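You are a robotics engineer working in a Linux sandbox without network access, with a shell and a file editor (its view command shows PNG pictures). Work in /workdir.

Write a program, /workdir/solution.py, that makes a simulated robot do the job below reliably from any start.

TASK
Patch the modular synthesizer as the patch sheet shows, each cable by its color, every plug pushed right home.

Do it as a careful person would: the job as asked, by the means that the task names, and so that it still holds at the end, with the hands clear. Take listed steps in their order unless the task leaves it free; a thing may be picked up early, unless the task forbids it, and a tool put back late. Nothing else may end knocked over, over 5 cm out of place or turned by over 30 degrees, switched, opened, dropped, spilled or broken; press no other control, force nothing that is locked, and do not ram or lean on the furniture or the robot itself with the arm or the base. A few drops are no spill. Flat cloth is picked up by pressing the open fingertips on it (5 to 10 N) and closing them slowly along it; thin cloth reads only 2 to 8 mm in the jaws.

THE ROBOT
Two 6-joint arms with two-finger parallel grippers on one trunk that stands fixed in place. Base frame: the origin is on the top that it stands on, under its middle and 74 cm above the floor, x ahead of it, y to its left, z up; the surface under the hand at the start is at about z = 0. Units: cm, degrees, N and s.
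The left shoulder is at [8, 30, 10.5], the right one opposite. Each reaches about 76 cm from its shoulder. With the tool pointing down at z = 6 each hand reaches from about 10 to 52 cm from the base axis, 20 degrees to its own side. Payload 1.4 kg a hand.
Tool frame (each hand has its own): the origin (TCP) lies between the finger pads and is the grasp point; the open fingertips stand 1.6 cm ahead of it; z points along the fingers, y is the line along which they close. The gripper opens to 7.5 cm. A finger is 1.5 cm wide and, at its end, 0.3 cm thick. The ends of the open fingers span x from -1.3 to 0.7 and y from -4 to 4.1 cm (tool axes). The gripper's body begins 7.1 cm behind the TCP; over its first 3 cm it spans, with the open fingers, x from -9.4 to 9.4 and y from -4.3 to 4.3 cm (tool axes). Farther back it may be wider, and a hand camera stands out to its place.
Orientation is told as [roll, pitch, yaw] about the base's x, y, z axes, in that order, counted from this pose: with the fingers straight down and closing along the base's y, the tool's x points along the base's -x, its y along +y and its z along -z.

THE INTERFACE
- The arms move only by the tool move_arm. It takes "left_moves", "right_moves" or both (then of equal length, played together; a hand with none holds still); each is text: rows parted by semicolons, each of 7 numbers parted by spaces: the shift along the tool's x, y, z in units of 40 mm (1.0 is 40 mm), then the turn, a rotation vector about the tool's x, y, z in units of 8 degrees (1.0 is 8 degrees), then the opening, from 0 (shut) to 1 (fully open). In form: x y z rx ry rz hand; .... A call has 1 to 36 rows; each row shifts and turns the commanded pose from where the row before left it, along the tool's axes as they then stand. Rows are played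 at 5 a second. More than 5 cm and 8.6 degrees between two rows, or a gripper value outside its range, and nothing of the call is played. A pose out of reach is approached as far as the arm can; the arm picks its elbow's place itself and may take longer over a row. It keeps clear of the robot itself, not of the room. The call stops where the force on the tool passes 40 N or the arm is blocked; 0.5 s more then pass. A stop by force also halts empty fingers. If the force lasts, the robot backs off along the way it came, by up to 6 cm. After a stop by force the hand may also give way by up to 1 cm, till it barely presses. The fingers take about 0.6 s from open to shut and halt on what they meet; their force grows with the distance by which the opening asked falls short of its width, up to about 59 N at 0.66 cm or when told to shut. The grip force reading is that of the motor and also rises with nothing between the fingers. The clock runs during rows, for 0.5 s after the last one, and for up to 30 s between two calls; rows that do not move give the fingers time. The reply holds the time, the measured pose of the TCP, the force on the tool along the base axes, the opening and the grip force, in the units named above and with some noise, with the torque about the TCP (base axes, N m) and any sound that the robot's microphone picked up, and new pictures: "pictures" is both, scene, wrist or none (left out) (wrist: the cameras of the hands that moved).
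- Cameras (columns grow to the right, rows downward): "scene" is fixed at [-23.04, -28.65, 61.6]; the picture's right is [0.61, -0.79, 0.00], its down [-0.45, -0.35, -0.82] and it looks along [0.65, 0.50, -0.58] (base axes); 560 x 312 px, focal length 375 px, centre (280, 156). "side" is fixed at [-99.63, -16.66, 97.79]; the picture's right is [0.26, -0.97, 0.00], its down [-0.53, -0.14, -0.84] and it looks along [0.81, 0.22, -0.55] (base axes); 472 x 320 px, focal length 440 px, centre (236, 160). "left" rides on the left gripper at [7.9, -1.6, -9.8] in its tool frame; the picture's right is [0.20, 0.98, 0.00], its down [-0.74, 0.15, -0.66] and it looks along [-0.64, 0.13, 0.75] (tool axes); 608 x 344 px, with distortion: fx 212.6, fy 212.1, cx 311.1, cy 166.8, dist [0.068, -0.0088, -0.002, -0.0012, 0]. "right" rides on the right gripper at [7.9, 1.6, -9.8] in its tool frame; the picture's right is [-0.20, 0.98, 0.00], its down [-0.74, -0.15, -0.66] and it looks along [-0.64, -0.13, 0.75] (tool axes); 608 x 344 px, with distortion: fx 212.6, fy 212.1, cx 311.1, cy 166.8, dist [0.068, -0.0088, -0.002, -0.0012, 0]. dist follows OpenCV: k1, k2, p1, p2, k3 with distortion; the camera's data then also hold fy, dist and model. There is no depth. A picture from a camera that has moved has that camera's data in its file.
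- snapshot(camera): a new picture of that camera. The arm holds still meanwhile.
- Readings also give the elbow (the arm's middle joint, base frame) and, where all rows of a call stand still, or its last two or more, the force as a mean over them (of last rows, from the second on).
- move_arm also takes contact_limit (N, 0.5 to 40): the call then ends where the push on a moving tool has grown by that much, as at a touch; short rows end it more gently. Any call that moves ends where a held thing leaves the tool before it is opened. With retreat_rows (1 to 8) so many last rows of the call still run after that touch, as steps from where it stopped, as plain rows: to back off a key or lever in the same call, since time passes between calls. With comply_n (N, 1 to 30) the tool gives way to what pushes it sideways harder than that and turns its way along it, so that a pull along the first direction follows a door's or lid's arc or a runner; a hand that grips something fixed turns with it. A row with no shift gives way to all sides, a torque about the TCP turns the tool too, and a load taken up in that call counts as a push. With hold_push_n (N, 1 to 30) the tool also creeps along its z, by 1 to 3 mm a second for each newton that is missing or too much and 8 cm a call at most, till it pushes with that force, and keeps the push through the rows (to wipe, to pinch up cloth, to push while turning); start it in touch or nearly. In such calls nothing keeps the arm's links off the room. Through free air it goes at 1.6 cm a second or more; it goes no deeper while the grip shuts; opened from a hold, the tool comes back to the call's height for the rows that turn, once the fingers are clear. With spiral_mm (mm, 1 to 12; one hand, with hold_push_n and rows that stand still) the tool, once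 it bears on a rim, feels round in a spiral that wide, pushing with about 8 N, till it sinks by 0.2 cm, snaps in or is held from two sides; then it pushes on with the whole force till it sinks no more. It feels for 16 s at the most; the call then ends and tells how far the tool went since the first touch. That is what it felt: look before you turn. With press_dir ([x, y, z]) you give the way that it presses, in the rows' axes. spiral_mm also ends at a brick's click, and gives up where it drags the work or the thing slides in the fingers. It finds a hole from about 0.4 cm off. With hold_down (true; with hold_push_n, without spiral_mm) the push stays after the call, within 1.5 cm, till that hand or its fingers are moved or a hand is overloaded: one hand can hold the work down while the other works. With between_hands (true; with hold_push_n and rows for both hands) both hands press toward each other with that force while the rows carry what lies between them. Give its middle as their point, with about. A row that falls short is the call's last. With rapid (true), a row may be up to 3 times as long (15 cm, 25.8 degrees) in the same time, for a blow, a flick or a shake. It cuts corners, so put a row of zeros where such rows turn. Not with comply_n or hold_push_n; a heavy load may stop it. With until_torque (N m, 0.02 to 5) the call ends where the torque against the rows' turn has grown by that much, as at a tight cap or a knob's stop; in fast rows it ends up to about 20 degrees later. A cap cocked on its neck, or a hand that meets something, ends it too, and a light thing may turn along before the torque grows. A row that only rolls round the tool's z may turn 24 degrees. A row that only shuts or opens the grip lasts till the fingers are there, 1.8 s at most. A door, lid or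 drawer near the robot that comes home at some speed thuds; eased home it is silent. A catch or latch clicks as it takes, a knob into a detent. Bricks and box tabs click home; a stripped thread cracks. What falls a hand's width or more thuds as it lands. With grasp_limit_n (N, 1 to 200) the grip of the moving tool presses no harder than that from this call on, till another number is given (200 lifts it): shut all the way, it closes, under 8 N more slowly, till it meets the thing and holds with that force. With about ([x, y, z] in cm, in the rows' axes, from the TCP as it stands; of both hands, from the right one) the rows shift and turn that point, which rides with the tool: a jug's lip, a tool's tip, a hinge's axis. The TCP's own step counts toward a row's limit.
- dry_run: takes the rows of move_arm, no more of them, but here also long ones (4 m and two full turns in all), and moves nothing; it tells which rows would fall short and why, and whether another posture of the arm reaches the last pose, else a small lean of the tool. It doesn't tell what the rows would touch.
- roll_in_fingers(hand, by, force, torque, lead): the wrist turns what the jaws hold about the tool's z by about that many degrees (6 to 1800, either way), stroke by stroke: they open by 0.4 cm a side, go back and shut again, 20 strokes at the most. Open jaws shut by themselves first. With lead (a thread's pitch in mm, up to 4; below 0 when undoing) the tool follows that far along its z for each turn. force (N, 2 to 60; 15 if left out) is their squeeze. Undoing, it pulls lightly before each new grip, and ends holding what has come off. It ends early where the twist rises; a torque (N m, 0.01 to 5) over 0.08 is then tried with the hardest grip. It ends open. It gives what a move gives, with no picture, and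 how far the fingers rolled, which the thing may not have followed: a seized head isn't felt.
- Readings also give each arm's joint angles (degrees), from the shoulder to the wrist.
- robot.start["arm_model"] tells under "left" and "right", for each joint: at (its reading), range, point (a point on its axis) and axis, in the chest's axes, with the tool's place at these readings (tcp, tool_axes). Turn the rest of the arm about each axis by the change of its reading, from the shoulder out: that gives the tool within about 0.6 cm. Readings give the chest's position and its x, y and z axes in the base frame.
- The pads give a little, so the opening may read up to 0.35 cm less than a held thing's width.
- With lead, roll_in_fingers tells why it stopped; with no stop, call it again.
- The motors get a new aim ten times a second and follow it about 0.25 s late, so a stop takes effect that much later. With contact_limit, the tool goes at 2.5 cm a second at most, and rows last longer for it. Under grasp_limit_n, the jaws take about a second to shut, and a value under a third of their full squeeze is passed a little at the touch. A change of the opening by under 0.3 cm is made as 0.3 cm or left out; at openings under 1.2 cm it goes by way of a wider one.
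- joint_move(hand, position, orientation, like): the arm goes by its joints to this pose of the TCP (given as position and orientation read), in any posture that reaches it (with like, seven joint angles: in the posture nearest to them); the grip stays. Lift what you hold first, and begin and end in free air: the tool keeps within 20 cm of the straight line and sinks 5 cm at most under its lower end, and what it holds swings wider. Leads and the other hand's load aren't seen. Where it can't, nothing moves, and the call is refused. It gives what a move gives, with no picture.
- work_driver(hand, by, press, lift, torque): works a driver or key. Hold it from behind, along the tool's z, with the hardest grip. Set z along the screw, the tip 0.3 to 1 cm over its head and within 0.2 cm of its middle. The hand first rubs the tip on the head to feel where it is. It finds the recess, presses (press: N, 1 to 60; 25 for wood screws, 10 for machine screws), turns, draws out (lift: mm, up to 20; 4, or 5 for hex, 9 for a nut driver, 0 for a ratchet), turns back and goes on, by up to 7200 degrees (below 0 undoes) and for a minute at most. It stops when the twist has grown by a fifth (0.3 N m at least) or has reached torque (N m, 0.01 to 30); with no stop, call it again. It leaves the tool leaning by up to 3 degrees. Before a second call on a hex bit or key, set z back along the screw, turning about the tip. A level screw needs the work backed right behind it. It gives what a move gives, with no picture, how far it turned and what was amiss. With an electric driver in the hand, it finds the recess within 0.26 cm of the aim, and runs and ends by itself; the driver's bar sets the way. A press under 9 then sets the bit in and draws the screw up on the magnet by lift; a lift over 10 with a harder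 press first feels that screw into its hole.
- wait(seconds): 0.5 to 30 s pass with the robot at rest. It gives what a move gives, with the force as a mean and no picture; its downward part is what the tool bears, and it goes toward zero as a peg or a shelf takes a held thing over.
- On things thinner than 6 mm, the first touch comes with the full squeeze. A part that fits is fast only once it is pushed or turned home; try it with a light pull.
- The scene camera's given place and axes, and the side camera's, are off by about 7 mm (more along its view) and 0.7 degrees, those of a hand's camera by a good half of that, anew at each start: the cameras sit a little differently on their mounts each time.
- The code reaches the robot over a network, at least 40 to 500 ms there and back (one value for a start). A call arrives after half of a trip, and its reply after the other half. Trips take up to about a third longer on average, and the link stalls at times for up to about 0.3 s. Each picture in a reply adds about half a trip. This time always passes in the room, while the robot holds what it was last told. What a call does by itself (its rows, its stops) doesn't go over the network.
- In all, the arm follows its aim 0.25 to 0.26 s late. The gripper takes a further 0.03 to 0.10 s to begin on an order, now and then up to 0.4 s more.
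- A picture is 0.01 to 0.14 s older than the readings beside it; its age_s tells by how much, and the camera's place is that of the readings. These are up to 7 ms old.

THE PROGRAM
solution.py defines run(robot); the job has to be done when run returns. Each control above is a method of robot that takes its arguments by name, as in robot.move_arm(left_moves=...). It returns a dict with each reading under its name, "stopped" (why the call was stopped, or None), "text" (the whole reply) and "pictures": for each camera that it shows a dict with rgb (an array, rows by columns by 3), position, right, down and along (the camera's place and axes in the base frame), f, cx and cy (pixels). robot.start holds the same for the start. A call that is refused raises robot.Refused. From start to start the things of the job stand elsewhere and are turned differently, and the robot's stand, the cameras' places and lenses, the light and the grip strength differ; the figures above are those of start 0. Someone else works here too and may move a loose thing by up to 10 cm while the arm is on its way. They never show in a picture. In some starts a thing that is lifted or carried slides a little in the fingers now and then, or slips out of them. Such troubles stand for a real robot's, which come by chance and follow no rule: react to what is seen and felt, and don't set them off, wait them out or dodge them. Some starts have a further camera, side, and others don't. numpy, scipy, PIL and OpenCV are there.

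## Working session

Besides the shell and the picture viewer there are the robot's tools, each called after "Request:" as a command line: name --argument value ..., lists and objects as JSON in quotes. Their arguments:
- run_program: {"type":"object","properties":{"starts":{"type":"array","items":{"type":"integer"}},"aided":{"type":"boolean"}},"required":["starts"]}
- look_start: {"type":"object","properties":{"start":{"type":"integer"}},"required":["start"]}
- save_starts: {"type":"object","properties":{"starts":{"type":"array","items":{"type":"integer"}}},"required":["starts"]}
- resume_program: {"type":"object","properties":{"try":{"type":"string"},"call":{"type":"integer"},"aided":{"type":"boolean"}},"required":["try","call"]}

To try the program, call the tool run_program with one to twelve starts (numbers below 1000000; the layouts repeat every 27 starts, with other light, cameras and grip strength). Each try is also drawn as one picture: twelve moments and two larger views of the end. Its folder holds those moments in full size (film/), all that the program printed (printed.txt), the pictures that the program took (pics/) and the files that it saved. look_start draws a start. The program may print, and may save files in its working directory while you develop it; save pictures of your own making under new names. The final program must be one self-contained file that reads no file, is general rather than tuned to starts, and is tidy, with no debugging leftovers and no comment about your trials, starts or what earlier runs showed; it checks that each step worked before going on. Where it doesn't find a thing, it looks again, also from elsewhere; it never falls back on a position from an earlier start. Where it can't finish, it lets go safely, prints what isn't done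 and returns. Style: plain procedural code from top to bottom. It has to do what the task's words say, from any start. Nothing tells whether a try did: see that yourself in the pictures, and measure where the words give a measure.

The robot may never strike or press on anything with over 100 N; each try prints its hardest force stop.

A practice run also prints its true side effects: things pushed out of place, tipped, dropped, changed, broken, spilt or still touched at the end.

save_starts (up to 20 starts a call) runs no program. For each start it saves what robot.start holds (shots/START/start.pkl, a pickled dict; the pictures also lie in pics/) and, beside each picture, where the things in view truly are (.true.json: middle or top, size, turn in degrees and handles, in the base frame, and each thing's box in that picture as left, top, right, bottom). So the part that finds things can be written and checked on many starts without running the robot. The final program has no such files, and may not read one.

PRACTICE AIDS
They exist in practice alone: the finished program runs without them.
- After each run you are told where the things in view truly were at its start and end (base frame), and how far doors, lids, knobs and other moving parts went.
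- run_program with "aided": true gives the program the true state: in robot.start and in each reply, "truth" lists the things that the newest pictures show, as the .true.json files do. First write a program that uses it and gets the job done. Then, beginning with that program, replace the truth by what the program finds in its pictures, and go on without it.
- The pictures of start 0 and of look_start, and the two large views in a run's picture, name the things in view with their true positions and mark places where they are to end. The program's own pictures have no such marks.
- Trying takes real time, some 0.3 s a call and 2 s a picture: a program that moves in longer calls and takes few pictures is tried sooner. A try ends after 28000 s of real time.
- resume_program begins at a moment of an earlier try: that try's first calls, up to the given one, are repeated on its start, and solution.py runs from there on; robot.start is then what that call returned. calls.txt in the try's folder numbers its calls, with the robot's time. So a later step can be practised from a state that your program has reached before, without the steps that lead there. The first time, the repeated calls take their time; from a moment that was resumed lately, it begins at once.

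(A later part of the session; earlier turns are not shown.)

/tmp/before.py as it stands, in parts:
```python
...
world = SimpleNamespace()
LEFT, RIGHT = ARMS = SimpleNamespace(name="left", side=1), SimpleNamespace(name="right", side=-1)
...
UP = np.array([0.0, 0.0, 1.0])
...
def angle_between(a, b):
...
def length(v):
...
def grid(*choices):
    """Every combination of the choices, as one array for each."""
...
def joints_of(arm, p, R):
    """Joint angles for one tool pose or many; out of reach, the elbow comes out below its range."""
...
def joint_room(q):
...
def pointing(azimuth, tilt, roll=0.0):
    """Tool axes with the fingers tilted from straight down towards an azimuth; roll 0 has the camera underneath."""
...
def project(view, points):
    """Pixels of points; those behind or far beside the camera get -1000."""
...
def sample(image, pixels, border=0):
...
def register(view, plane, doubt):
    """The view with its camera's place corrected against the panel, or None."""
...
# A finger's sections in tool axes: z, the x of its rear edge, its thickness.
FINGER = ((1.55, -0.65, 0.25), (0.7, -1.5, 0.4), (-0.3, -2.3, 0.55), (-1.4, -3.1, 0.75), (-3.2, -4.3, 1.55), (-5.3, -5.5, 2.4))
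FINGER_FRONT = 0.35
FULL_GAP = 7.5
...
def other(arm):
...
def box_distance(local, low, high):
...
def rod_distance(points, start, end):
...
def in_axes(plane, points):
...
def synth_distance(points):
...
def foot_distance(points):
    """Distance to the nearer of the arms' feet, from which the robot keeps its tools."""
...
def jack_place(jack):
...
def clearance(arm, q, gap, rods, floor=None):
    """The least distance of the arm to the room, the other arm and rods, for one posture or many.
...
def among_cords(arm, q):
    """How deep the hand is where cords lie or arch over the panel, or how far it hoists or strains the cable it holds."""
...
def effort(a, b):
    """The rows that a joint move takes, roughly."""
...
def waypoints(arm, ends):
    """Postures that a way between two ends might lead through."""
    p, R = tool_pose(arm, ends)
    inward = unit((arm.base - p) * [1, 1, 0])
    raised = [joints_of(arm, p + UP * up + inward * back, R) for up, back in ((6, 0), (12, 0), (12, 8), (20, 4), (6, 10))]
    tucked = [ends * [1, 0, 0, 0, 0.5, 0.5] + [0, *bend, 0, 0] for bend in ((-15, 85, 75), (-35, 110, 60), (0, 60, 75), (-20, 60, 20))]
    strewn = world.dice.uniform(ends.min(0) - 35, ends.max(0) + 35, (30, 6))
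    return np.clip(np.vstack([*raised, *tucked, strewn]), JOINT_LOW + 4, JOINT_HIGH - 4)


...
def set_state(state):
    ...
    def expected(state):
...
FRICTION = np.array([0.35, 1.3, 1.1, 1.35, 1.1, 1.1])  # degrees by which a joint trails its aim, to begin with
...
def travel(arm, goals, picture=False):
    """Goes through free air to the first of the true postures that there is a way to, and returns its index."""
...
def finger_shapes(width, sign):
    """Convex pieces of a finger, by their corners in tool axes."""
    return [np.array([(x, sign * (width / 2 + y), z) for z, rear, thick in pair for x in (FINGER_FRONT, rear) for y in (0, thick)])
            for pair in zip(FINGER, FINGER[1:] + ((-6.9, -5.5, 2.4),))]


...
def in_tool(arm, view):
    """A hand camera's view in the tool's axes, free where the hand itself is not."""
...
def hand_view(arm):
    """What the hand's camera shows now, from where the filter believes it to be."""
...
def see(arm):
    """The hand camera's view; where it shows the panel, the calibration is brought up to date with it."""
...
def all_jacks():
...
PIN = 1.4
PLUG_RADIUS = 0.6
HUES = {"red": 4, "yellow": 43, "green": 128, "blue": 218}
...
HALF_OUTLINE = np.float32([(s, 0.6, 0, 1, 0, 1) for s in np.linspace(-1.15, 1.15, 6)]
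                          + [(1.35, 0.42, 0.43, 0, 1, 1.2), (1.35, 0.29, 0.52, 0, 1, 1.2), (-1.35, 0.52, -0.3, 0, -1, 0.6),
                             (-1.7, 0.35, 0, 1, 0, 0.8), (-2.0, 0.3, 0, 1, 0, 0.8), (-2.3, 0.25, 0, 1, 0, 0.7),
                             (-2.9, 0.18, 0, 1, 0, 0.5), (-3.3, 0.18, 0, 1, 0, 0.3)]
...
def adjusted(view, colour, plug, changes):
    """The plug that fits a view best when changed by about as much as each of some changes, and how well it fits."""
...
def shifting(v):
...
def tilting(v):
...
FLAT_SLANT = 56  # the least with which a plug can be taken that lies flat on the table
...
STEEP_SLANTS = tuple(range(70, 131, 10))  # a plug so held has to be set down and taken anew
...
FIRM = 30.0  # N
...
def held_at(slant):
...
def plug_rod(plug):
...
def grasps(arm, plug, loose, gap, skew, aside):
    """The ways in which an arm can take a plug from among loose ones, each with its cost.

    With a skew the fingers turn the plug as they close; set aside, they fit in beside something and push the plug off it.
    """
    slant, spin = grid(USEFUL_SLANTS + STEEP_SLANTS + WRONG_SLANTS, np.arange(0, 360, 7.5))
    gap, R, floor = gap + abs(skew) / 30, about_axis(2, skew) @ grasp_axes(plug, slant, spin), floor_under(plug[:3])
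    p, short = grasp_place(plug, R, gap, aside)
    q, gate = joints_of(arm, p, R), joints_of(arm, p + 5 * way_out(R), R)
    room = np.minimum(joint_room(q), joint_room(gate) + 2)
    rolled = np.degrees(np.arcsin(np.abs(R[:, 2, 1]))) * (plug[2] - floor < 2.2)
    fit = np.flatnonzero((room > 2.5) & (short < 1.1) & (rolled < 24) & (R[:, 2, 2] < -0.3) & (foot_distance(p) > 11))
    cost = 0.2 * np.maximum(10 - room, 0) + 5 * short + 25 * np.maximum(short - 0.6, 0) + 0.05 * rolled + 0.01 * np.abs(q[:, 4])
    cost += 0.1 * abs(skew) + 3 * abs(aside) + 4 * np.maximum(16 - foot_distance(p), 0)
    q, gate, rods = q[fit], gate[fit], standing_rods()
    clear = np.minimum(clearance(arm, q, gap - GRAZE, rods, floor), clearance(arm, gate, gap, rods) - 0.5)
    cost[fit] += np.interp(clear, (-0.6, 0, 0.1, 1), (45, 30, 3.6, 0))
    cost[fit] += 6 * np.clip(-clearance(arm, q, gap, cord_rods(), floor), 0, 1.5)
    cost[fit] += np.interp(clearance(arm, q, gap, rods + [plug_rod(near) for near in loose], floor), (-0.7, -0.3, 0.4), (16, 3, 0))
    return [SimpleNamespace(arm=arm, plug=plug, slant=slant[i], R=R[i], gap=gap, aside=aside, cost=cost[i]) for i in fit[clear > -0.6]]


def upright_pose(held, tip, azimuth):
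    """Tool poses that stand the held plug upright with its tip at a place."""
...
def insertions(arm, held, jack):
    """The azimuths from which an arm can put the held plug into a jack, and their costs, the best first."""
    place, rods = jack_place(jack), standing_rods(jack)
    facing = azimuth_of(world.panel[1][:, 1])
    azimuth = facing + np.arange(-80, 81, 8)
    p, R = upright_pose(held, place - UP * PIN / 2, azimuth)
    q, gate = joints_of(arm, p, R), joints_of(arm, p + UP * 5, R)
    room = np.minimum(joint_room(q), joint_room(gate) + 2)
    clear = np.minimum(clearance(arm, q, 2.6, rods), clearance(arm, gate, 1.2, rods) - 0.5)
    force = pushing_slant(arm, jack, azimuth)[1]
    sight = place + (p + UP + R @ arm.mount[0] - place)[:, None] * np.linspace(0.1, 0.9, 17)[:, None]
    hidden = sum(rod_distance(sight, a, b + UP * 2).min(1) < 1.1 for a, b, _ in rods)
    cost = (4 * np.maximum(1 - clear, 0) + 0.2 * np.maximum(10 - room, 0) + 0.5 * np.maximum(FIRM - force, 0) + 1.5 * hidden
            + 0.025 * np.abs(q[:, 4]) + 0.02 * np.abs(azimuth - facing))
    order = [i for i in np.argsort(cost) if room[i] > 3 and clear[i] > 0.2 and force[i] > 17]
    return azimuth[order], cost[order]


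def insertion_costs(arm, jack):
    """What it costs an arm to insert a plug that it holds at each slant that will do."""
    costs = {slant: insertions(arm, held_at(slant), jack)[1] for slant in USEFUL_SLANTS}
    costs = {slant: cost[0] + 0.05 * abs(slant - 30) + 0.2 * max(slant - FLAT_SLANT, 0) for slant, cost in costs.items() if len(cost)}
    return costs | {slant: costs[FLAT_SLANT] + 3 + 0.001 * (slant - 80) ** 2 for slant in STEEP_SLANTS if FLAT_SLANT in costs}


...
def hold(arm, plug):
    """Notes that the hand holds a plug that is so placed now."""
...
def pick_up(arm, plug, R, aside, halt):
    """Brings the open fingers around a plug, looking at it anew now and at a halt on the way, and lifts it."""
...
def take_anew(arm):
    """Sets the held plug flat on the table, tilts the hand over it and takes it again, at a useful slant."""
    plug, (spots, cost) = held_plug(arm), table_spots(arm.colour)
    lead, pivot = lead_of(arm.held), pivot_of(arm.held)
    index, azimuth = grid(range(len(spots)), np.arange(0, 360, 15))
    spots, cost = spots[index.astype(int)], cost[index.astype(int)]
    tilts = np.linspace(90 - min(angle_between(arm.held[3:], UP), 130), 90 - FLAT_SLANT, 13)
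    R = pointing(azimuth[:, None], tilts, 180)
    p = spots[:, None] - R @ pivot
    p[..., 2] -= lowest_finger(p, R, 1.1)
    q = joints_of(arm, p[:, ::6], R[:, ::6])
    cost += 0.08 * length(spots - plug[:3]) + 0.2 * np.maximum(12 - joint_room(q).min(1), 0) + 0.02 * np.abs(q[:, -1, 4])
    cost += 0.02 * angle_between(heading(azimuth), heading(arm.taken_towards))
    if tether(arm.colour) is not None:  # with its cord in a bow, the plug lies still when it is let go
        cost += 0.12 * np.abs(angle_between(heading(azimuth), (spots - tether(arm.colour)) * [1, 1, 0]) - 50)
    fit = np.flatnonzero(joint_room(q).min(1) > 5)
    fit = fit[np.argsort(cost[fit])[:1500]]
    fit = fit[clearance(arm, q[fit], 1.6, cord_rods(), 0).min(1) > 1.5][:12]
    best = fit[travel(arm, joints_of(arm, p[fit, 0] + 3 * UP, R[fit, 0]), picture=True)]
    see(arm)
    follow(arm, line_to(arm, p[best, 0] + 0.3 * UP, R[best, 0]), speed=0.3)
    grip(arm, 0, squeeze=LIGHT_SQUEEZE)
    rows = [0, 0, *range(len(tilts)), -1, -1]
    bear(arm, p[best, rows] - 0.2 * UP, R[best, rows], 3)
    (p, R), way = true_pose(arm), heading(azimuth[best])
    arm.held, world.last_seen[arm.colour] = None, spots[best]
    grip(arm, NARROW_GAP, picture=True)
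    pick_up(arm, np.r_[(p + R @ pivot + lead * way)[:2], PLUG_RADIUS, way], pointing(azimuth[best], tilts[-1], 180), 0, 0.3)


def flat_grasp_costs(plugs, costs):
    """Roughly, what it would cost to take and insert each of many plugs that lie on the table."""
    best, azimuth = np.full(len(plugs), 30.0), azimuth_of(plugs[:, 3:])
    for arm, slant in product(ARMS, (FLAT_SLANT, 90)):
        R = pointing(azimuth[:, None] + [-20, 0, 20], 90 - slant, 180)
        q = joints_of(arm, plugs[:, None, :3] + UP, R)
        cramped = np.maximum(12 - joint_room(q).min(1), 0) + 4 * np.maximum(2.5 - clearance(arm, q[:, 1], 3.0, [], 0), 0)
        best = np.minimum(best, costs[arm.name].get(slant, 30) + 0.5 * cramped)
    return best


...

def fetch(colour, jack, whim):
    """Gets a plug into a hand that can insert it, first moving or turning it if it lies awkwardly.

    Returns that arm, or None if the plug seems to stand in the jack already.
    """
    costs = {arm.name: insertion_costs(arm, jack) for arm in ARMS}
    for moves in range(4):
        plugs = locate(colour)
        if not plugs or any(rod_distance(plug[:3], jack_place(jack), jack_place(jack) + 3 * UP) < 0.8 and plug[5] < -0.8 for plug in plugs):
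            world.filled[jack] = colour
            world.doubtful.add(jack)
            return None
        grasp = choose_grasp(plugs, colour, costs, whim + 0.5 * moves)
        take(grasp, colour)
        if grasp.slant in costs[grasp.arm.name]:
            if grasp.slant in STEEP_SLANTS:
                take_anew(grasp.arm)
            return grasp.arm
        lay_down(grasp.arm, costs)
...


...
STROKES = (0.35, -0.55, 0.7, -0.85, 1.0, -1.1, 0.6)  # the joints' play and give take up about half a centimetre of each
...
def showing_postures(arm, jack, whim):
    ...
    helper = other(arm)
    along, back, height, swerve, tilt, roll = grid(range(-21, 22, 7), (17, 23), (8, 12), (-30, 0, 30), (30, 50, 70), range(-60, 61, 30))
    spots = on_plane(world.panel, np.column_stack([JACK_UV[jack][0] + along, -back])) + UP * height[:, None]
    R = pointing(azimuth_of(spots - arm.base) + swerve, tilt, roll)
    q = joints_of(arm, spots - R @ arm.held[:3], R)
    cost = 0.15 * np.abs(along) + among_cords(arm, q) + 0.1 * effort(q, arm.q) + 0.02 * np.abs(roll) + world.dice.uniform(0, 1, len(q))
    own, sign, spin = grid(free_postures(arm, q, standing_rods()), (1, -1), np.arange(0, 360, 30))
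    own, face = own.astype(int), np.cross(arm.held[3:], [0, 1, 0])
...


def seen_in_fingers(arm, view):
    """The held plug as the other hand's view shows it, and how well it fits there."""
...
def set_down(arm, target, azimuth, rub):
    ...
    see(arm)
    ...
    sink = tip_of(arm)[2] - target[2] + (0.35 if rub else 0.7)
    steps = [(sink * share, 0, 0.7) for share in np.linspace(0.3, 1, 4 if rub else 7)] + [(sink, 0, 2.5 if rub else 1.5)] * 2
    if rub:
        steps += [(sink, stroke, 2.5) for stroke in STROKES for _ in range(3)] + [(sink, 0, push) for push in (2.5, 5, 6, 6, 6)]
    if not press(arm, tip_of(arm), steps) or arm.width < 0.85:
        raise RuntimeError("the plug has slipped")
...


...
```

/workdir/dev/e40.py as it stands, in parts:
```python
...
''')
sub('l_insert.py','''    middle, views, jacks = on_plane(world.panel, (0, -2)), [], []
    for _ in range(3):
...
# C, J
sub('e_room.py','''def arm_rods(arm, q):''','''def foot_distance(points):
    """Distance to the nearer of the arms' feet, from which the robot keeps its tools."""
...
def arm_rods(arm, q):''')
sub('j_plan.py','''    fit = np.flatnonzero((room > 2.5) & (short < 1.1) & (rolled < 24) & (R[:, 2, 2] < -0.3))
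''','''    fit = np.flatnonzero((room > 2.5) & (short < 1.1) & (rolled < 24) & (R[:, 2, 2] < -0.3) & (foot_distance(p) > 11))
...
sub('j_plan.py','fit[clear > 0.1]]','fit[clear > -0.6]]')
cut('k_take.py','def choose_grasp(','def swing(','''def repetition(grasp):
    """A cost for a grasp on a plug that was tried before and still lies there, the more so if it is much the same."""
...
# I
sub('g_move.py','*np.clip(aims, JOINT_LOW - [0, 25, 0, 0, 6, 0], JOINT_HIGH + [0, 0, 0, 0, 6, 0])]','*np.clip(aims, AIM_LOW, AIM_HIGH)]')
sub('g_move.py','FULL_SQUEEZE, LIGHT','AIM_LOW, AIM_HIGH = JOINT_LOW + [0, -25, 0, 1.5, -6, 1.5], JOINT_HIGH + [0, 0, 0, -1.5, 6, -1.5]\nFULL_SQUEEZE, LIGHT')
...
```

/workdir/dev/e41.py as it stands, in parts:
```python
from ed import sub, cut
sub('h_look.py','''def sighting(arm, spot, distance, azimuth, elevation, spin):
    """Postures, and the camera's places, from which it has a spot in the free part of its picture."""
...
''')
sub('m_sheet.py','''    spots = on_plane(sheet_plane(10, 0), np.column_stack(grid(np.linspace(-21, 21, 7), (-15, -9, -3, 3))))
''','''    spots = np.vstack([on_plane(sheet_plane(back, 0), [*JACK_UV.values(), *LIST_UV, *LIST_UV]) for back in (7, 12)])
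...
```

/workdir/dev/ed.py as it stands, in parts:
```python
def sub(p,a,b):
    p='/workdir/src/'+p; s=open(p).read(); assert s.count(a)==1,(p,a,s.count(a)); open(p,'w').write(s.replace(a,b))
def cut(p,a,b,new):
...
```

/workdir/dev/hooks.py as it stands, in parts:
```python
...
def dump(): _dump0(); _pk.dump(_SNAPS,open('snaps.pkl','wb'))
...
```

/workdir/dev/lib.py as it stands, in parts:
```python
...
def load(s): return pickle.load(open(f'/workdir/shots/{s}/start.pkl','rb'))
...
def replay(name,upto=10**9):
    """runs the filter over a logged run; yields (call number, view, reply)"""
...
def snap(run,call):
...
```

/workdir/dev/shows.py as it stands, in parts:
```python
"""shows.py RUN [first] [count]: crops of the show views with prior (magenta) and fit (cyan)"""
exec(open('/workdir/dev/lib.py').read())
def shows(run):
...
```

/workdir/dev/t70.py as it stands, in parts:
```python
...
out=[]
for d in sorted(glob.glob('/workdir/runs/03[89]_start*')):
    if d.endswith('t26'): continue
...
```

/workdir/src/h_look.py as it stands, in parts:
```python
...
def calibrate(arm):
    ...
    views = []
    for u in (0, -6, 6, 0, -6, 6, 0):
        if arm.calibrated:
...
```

```bash
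cd /workdir/dev && cat > e42.py <<'EOF'
from ed import sub, cut
def line(f,n,new):
    p='/workdir/src/'+f; L=open(p).read().split('\n'); assert len(L[n-1])>120,(f,n); L[n-1]=new.replace('\n','@@'); open(p,'w').write('\n'.join(L))
line('d_panel.py',107,'''        left, right = max(x - w, reach), min(x + w + 1, width - reach)
        top, bottom = max(y - h, reach), min(y + h + 1, height - reach)''')
line('e_room.py',4,'''FINGER = ((1.55, -0.65, 0.25), (0.7, -1.5, 0.4), (-0.3, -2.3, 0.55), (-1.4, -3.1, 0.75), (-3.2, -4.3, 1.55),
          (-5.3, -5.5, 2.4))''')
line('e_room.py',140,'''    """How deep the hand is where cords lie or arch over the panel, or how far it hoists or strains a held cable."""''')
line('e_room.py',144,'''        top = 18 if arm.held is None else 8
        depth = np.maximum(depth, -box_distance(in_axes(world.panel, p), (-27, -16, -20), (27, 14, top)))''')
line('e_room.py',163,'''    raised = [joints_of(arm, p + UP * up + inward * back, R)
              for up, back in ((6, 0), (12, 0), (12, 8), (20, 4), (6, 10))]''')
line('e_room.py',164,'''    tucked = [ends * [1, 0, 0, 0, 0.5, 0.5] + [0, *bend, 0, 0]
              for bend in ((-15, 85, 75), (-35, 110, 60), (0, 60, 75), (-20, 60, 20))]''')
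line('f_calib.py',68,'''        changes = [expected(state + step) - now for step in np.eye(len(prior))[probed] * 0.01]
        slopes = np.column_stack(changes) @ spread / 0.01''')
line('g_move.py',93,'''        arm.lag = np.clip(arm.lag + change * [way < 0, way > 0], FRICTION * [[-2.5], [-1]], FRICTION * [[1], [2.5]])''')
line('g_move.py',165,'''    """Lifts the hand, if need be drawing it in as well; not if something is caught in the jaws and would be dragged."""''')
line('h_look.py',5,'''    return [np.array([(x, sign * (width / 2 + y), z)
                      for z, rear, thick in pair for x in (FINGER_FRONT, rear) for y in (0, thick)])''')
line('h_look.py',106,'''    around = range(0, 360, step)
    distance, elevation, swerve, spin, past = grid(distances, elevations, around, around, angles)''')
line('i_plug.py',11,'''                          + [(1.35, 0.42, 0.43, 0, 1, 1.2), (1.35, 0.29, 0.52, 0, 1, 1.2),
                             (-1.35, 0.52, -0.3, 0, -1, 0.6),''')
line('i_plug.py',47,'''            lighter = np.log((light + 15) / (around + 15)) / 0.5 - 0.2
            view[colour] = np.clip(lighter, 0, 1) * np.clip(2.2 - 5 * saturation, 0, 1)''')
line('i_plug.py',50,'''            vivid = (saturation * value / (value + 12) - 0.2) / 0.25
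            view[colour] = np.clip(vivid, 0, 1) * np.clip((24 - off) / 10, 0, 1)''')
line('i_plug.py',91,'''    """A penalty for plugs that reach into the table or the synthesizer, and a small one for those that float."""''')
line('i_plug.py',95,'''    floating = 0.04 * np.tanh(np.abs(heights[:, 1:]).sum(1) / 0.8) + 0.08 * np.tanh(np.maximum(heights[:, 0], 0) / 0.8)
    return 0.3 * sunk + floating''')
line('i_plug.py',157,'''    changes = [shifting(0.5 * across), shifting(0.5 * np.cross(normal, across)), tilting(0.1 * across)]
    return adjusted(view, colour, plug, changes)''')
line('i_plug.py',222,'''        known = any(rod_distance(plug[:3], p[:3] - 2 * p[3:], p[:3] + 2 * p[3:]) <= 1 for p, _ in found)
        if score > 0.35 and not seated and not known:''')
line('j_plan.py',59,'''    With a skew the fingers turn the plug as they close; set aside, they fit in beside something and push it off that.''')
line('j_plan.py',68,'''    cost = 0.2 * np.maximum(10 - room, 0) + 5 * short + 25 * np.maximum(short - 0.6, 0)
    cost += 0.05 * rolled + 0.01 * np.abs(q[:, 4])''')
line('j_plan.py',74,'''    beside = clearance(arm, q, gap, rods + [plug_rod(near) for near in loose], floor)
    cost[fit] += np.interp(beside, (-0.7, -0.3, 0.4), (16, 3, 0))''')
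line('j_plan.py',75,'''    return [SimpleNamespace(arm=arm, plug=plug, slant=slant[i], R=R[i], gap=gap, aside=aside, cost=cost[i])
            for i in fit[clear > -0.6]]''')
line('j_plan.py',96,'''        deep, high = (joints_of(arm, *upright_pose(held_at(slant), place + UP * up, azimuths)) for up in (-PIN, 2))''')
line('j_plan.py',114,'''    cost = (4 * np.maximum(1 - clear, 0) + 0.2 * np.maximum(10 - room, 0) + 0.5 * np.maximum(FIRM - force, 0)''')
line('j_plan.py',123,'''    costs = {slant: cost[0] + 0.05 * abs(slant - 30) + 0.2 * max(slant - FLAT_SLANT, 0)
             for slant, cost in costs.items() if len(cost)}''')
line('j_plan.py',124,'''    if FLAT_SLANT in costs:
        costs |= {slant: costs[FLAT_SLANT] + 3 + 0.001 * (slant - 80) ** 2 for slant in STEEP_SLANTS}
    return costs''')
line('k_take.py',18,'''    """The loose plugs of a colour that are found by looking at a spot and along their cord, seen from two sides."""''')
line('k_take.py',65,'''    """The best grasp on one of the plugs; one that no insertion can follow costs more. Whim varies the choice."""''')
line('k_take.py',170,'''    near = (np.abs(local[:, 0]) < 42) & (local[:, 1] > -42)
    spots = spots[near & (synth_distance(spots) > 5) & (foot_distance(spots) > 16)]''')
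line('k_take.py',190,'''    cost += 0.08 * length(spots - plug[:3]) + 0.2 * np.maximum(12 - joint_room(q).min(1), 0)
    cost += 0.02 * np.abs(q[:, -1, 4])''')
line('k_take.py',206,'''    lying = np.r_[(p + R @ pivot + lead * way)[:2], PLUG_RADIUS, way]
    pick_up(arm, lying, pointing(azimuth[best], tilts[-1], 180), 0, 0.3)''')
line('k_take.py',215,'''        cramped = np.maximum(12 - joint_room(q).min(1), 0)
        cramped += 4 * np.maximum(2.5 - clearance(arm, q[:, 1], 3.0, [], 0), 0)''')
line('k_take.py',261,'''        if not plugs or any(stands_in(plug, jack) for plug in plugs):''')
line('l_insert.py',20,'''    """Postures for an arm to hold its plug in front of a jack, and for the other to see it half from the side."""''')
line('l_insert.py',22,'''    along, back, height, swerve, tilt, roll = grid(range(-21, 22, 7), (17, 23), (8, 12),
                                                   (-30, 0, 30), (30, 50, 70), range(-60, 61, 30))''')
line('l_insert.py',26,'''    cost = 0.15 * np.abs(along) + among_cords(arm, q) + 0.1 * effort(q, arm.q) + 0.02 * np.abs(roll)
    cost += world.dice.uniform(0, 1, len(q))''')
line('l_insert.py',77,'''    """Sets the tip down on the panel and maybe rubs it sideways, to drop into a hole nearby; tells where it ends."""''')
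line('l_insert.py',88,'''    steps = [(sink * share, 0, 0.7) for share in np.linspace(0.3, 1, 4 if rub else 7)]
    steps += [(sink, 0, 2.5 if rub else 1.5)] * 2''')
line('l_insert.py',90,'''        steps += [(sink, stroke, 2.5) for stroke in STROKES for _ in range(3)]
        steps += [(sink, 0, push) for push in (2.5, 5, 6, 6, 6)]''')
line('l_insert.py',99,'''    """Feels for a jack with the tip, along the line of sight, where pictures tell least; tells whether it sank in."""''')
line('l_insert.py',125,'''        above = joints_of(arm, *upright_pose(arm.held, jack_place(jack) + UP * 4.5, azimuths))
        azimuth = azimuths[travel(arm, above, picture=True)]''')
line('l_insert.py',136,'''    """Works the pin into the jack's mouth, then turns the hand up over the lightly held plug, to push harder there."""''')
line('l_insert.py',153,'''    """Pushes ever harder, rocking about the pin, until the plug snaps home or the arm can do no more; lets it go."""''')
line('m_sheet.py',2,'''# The sheet leans behind the synthesizer. It shows the panel with a dot on each jack in use, and lists the cables below.''')
line('m_sheet.py',20,'''    vivid = saturation * np.minimum(3 * value, 1)
    scores = {colour: vivid * (1 - (((hue - own + 180) % 360 - 180) / 36) ** 2) for colour, own in HUES.items()}''')
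import glob
for p in glob.glob('/workdir/src/*.py'):
    s=open(p).read(); open(p,'w').write(s.replace('@@','\n'))
sub('j_plan.py','''            + 0.025 * np.abs(q[:, 4])''','''            + 1.5 * hidden + 0.025 * np.abs(q[:, 4])''')
sub('k_take.py','''def fetch(colour''','''def stands_in(plug, jack):
    return rod_distance(plug[:3], jack_place(jack), jack_place(jack) + 3 * UP) < 0.8 and plug[5] < -0.8


def fetch(colour''')
EOF
python3 e42.py && cd .. && python3 dev/build.py final && grep -nE '.{121,}' solution.py | cut -c1-150; python3 - <<'EOF'
import ast
def fs(p): return {n.name:ast.dump(ast.Module(body=[b for b in n.body if not(isinstance(b,ast.Expr) and isinstance(b.value,ast.Constant))],type_ignores=[])) for n in ast.parse(open(p).read()).body if isinstance(n,ast.FunctionDef)}
a,b=fs('/tmp/before.py'),fs('/workdir/solution.py'); print([k for k in b if a.get(k)!=b[k]])
EOF
python3 dev/build.py src/z_run.py dev/hooks.py && (timeout 550 python3 dev/dry2.py 19 300 | cut -c1-250)
```

```text
2046 lines
['panel_marks', 'among_cords', 'learn_from', 'follow', 'look_at', 'tint', 'implausibility', 'refit_plug', 'find_plugs', 'grasps', 'pushing_slant', 'insertion_costs', 'table_spots', 'take_anew', 'flat_grasp_costs', 'stands_in', 'fetch', 'showing_postures', 'set_down', 'insert', 'coloured_spots']
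2165 lines
cpu 11 calls 386
bear  => 
[376 t781] ## bear  => 
[380 t783] heard snap
[380 t784] push_in [right [in 9]] -> None
[380 t784] ## push_in  => 
[381 t786] plug_in [white [in 9]] -> None
[381 t786] connect [white [in 9]] -> True
[384 t804] emptied [] -> []
[385 t810] park [right] -> None
[386 t811] park [left] -> None
```

```bash
cd /workdir/dev && cat > t78.py <<'EOF'
exec(open('/workdir/dev/lib.py').read())
import os
for d in sorted(glob.glob('/workdir/runs/03[89]_start*')):
    out=[]
    for n,a,r in replay(os.path.basename(d) if False else d,20):
        if not a.calibrated:
            v=hand_view(a); f=register(v,world.panel,(3,5)); vis=sample(v['free'],project(v,all_jacks())[None]).mean()
            see(a); u=f['marks'][0][:,0] if f else [0]
            out.append(f"{a.name[0]}{n}:{min(u):.0f},{max(u):.0f},v{vis:.1f}{'+' if a.calibrated else '-'}")
        if all(x.calibrated for x in ARMS): break
    print(d[-2:],*out,end=' | ',flush=True)
EOF
cat > t79.py <<'EOF'
import sys; sys.argv=sys.argv[:1]
exec(open('/workdir/dev/shows.py').read())
import os
res=[]
for run in ('039_start27','039_start25','039_start41'):
    d='/workdir/runs/'+run; S=pickle.load(open(d+'/snaps.pkl','rb')); snap(run,min(S))
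    for k,v in shows(run):
        if not k['truth'] or length(np.array(k['truth'][0])-k['fit'][:3])>4: continue
        set_state(k['state']); world.balance=k['balance']; h=LEFT if v['name']=='left' else RIGHT; arm=other(h)
        h.width=.3; v['free']=in_tool(h,v)['free']; p,R=k['pose']; true_pose=lambda a:(p,R); arm.width=k['width']; arm.colour=k['colour']; hold(arm,k['plug'])
        fit,s=seen_in_fingers(arm,v); res.append((k['score'],s,angle_between(fit[3:],-UP)-k['truth'][2],(fit-k['plug'])[:3]@k['plug'][3:]))
A=np.array(res); print(len(A),(A[:,0]>.45).sum(),(A[:,1]>.45).sum(),np.percentile(np.abs(A[A[:,1]>.45,2]),[50,90,100]),np.percentile(A[:,3],[0,50,100]))
EOF
(timeout 560 python3 t79.py > /tmp/a.txt 2>&1 &); timeout 560 python3 t78.py 2>&1 | cut -c1-2500; echo; sleep 5; cat /tmp/a.txt | cut -c1-300
```

```text
10 l2:-19,11,v0.8- l3:-19,9,v0.7- l4:-9,9,v0.6- r7:-6,19,v0.7- r8:-19,-2,v0.6- r9:2,19,v0.5- r10:-6,13,v0.7- l12:0,0,v0.0- l15:-19,9,v0.8- l16:-19,19,v1.0+ r18:0,0,v0.1- r19:0,0,v0.1- r20:0,0,v0.0- | 11 r2:-19,6,v0.9- r3:-19,13,v1.0+ l6:-19,6,v0.7- l7:-19,19,v0.9+ | 12 l2:-19,19,v1.0+ r6:-9,19,v0.6- r7:-11,19,v0.8- r8:4,19,v0.5- r9:-13,6,v0.6- r15:-17,-9,v0.3- r16:0,0,v0.3- r17:0,0,v0.0- r18:0,0,v0.0- | 14 l2:-19,19,v1.0+ r6:-6,19,v0.7- r7:-19,6,v0.8- r8:-4,19,v0.6- r9:-19,6,v0.5- r17:-19,-11,v0.1- r18:0,0,v0.1- | 15 l2:-19,17,v0.8+ r6:-6,11,v0.6- r7:-11,19,v0.6- r8:4,19,v0.6- r9:-9,6,v0.6- r13:0,0,v0.0- r18:-19,6,v0.6- r19:0,0,v0.1- r20:0,0,v0.0- | 16 l2:-19,17,v0.9+ r6:-11,17,v0.7- r7:-9,19,v0.8- r8:-4,17,v0.6- r9:-19,6,v0.5- r13:0,0,v0.0- | 17 l2:-19,19,v1.0+ r6:-6,19,v0.7- r7:-11,19,v0.8- r8:-11,19,v0.7- r9:-9,11,v0.6- r15:-19,9,v0.5- r16:0,0,v0.1- r17:0,0,v0.0- r18:0,0,v0.0- r20:0,0,v0.0- | t9 l2:-19,19,v0.9+ r6:-9,13,v0.7- r7:-11,19,v0.6- r8:-19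,19,v0.8+ | 19 l2:-19,19,v1.0+ r6:-6,19,v0.7- r7:-11,19,v0.7- r8:4,19,v0.5- r9:-2,19,v0.6- r13:0,0,v0.0- | 20 l2:-19,9,v0.8- l3:-19,13,v0.9+ r7:-13,19,v0.7+ | 21 r2:-13,19,v0.8+ l6:-19,9,v0.8- l7:-19,-2,v0.5- l8:-9,11,v0.5- l9:-19,-2,v0.4- l13:-19,-2,v0.5- l18:-19,19,v0.7+ | 22 l2:-17,19,v1.0+ r6:-13,19,v0.9+ | 23 r2:-19,13,v0.9+ l6:-19,19,v0.9+ | 24 r2:-19,13,v0.9+ l6:-19,13,v0.8+ | 25 l2:-19,13,v0.8+ r7:-6,19,v0.7- r8:-19,-2,v0.5- r9:2,19,v0.5- r10:2,19,v0.5- r14:0,0,v0.0- | 26 l2:-19,19,v1.0+ r6:-13,4,v0.7- r7:-4,19,v0.6- r8:-17,19,v0.9+ | 27 r2:-19,13,v1.0+ l6:-19,6,v0.7- l7:-19,19,v0.8+ | 37 l2:-19,13,v0.8+ r7:-4,19,v0.7- r8:-9,11,v0.6- r9:-19,13,v0.9+ | 41 l2:-19,19,v1.0+ r6:-11,19,v0.7- r7:-11,19,v0.7- r8:4,19,v0.5- r9:-19,6,v0.5- r17:-19,-9,v0.1- r18:0,0,v0.1- | 42 l2:-19,19,v1.0+ r6:-6,19,v0.7- r7:-19,9,v0.8- r8:-4,19,v0.6- r9:-13,6,v0.6- r13:0,0,v0.0- r18:-19,2,v0.7- | 

73 50 51 [ 0.71  1.41 12.97] [-0.76 -0.04  0.14]
```

```bash
cd /workdir && sed -i 's/    for u in (0, -6, 6, 0, -6, 6, 0):/    for u in 3 * (0, -6, 6):/' src/h_look.py && python3 dev/build.py src/z_run.py dev/hooks.py && rm -rf src_040 && cp -r src src_040 && (timeout 550 python3 dev/dry2.py 22 100 | cut -c1-250)
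```

```text
2165 lines
cpu 15 calls 414
 -> True
[412 t870] emptied [] -> []
[413 t876] park [right] -> None
[414 t877] park [left] -> None
```

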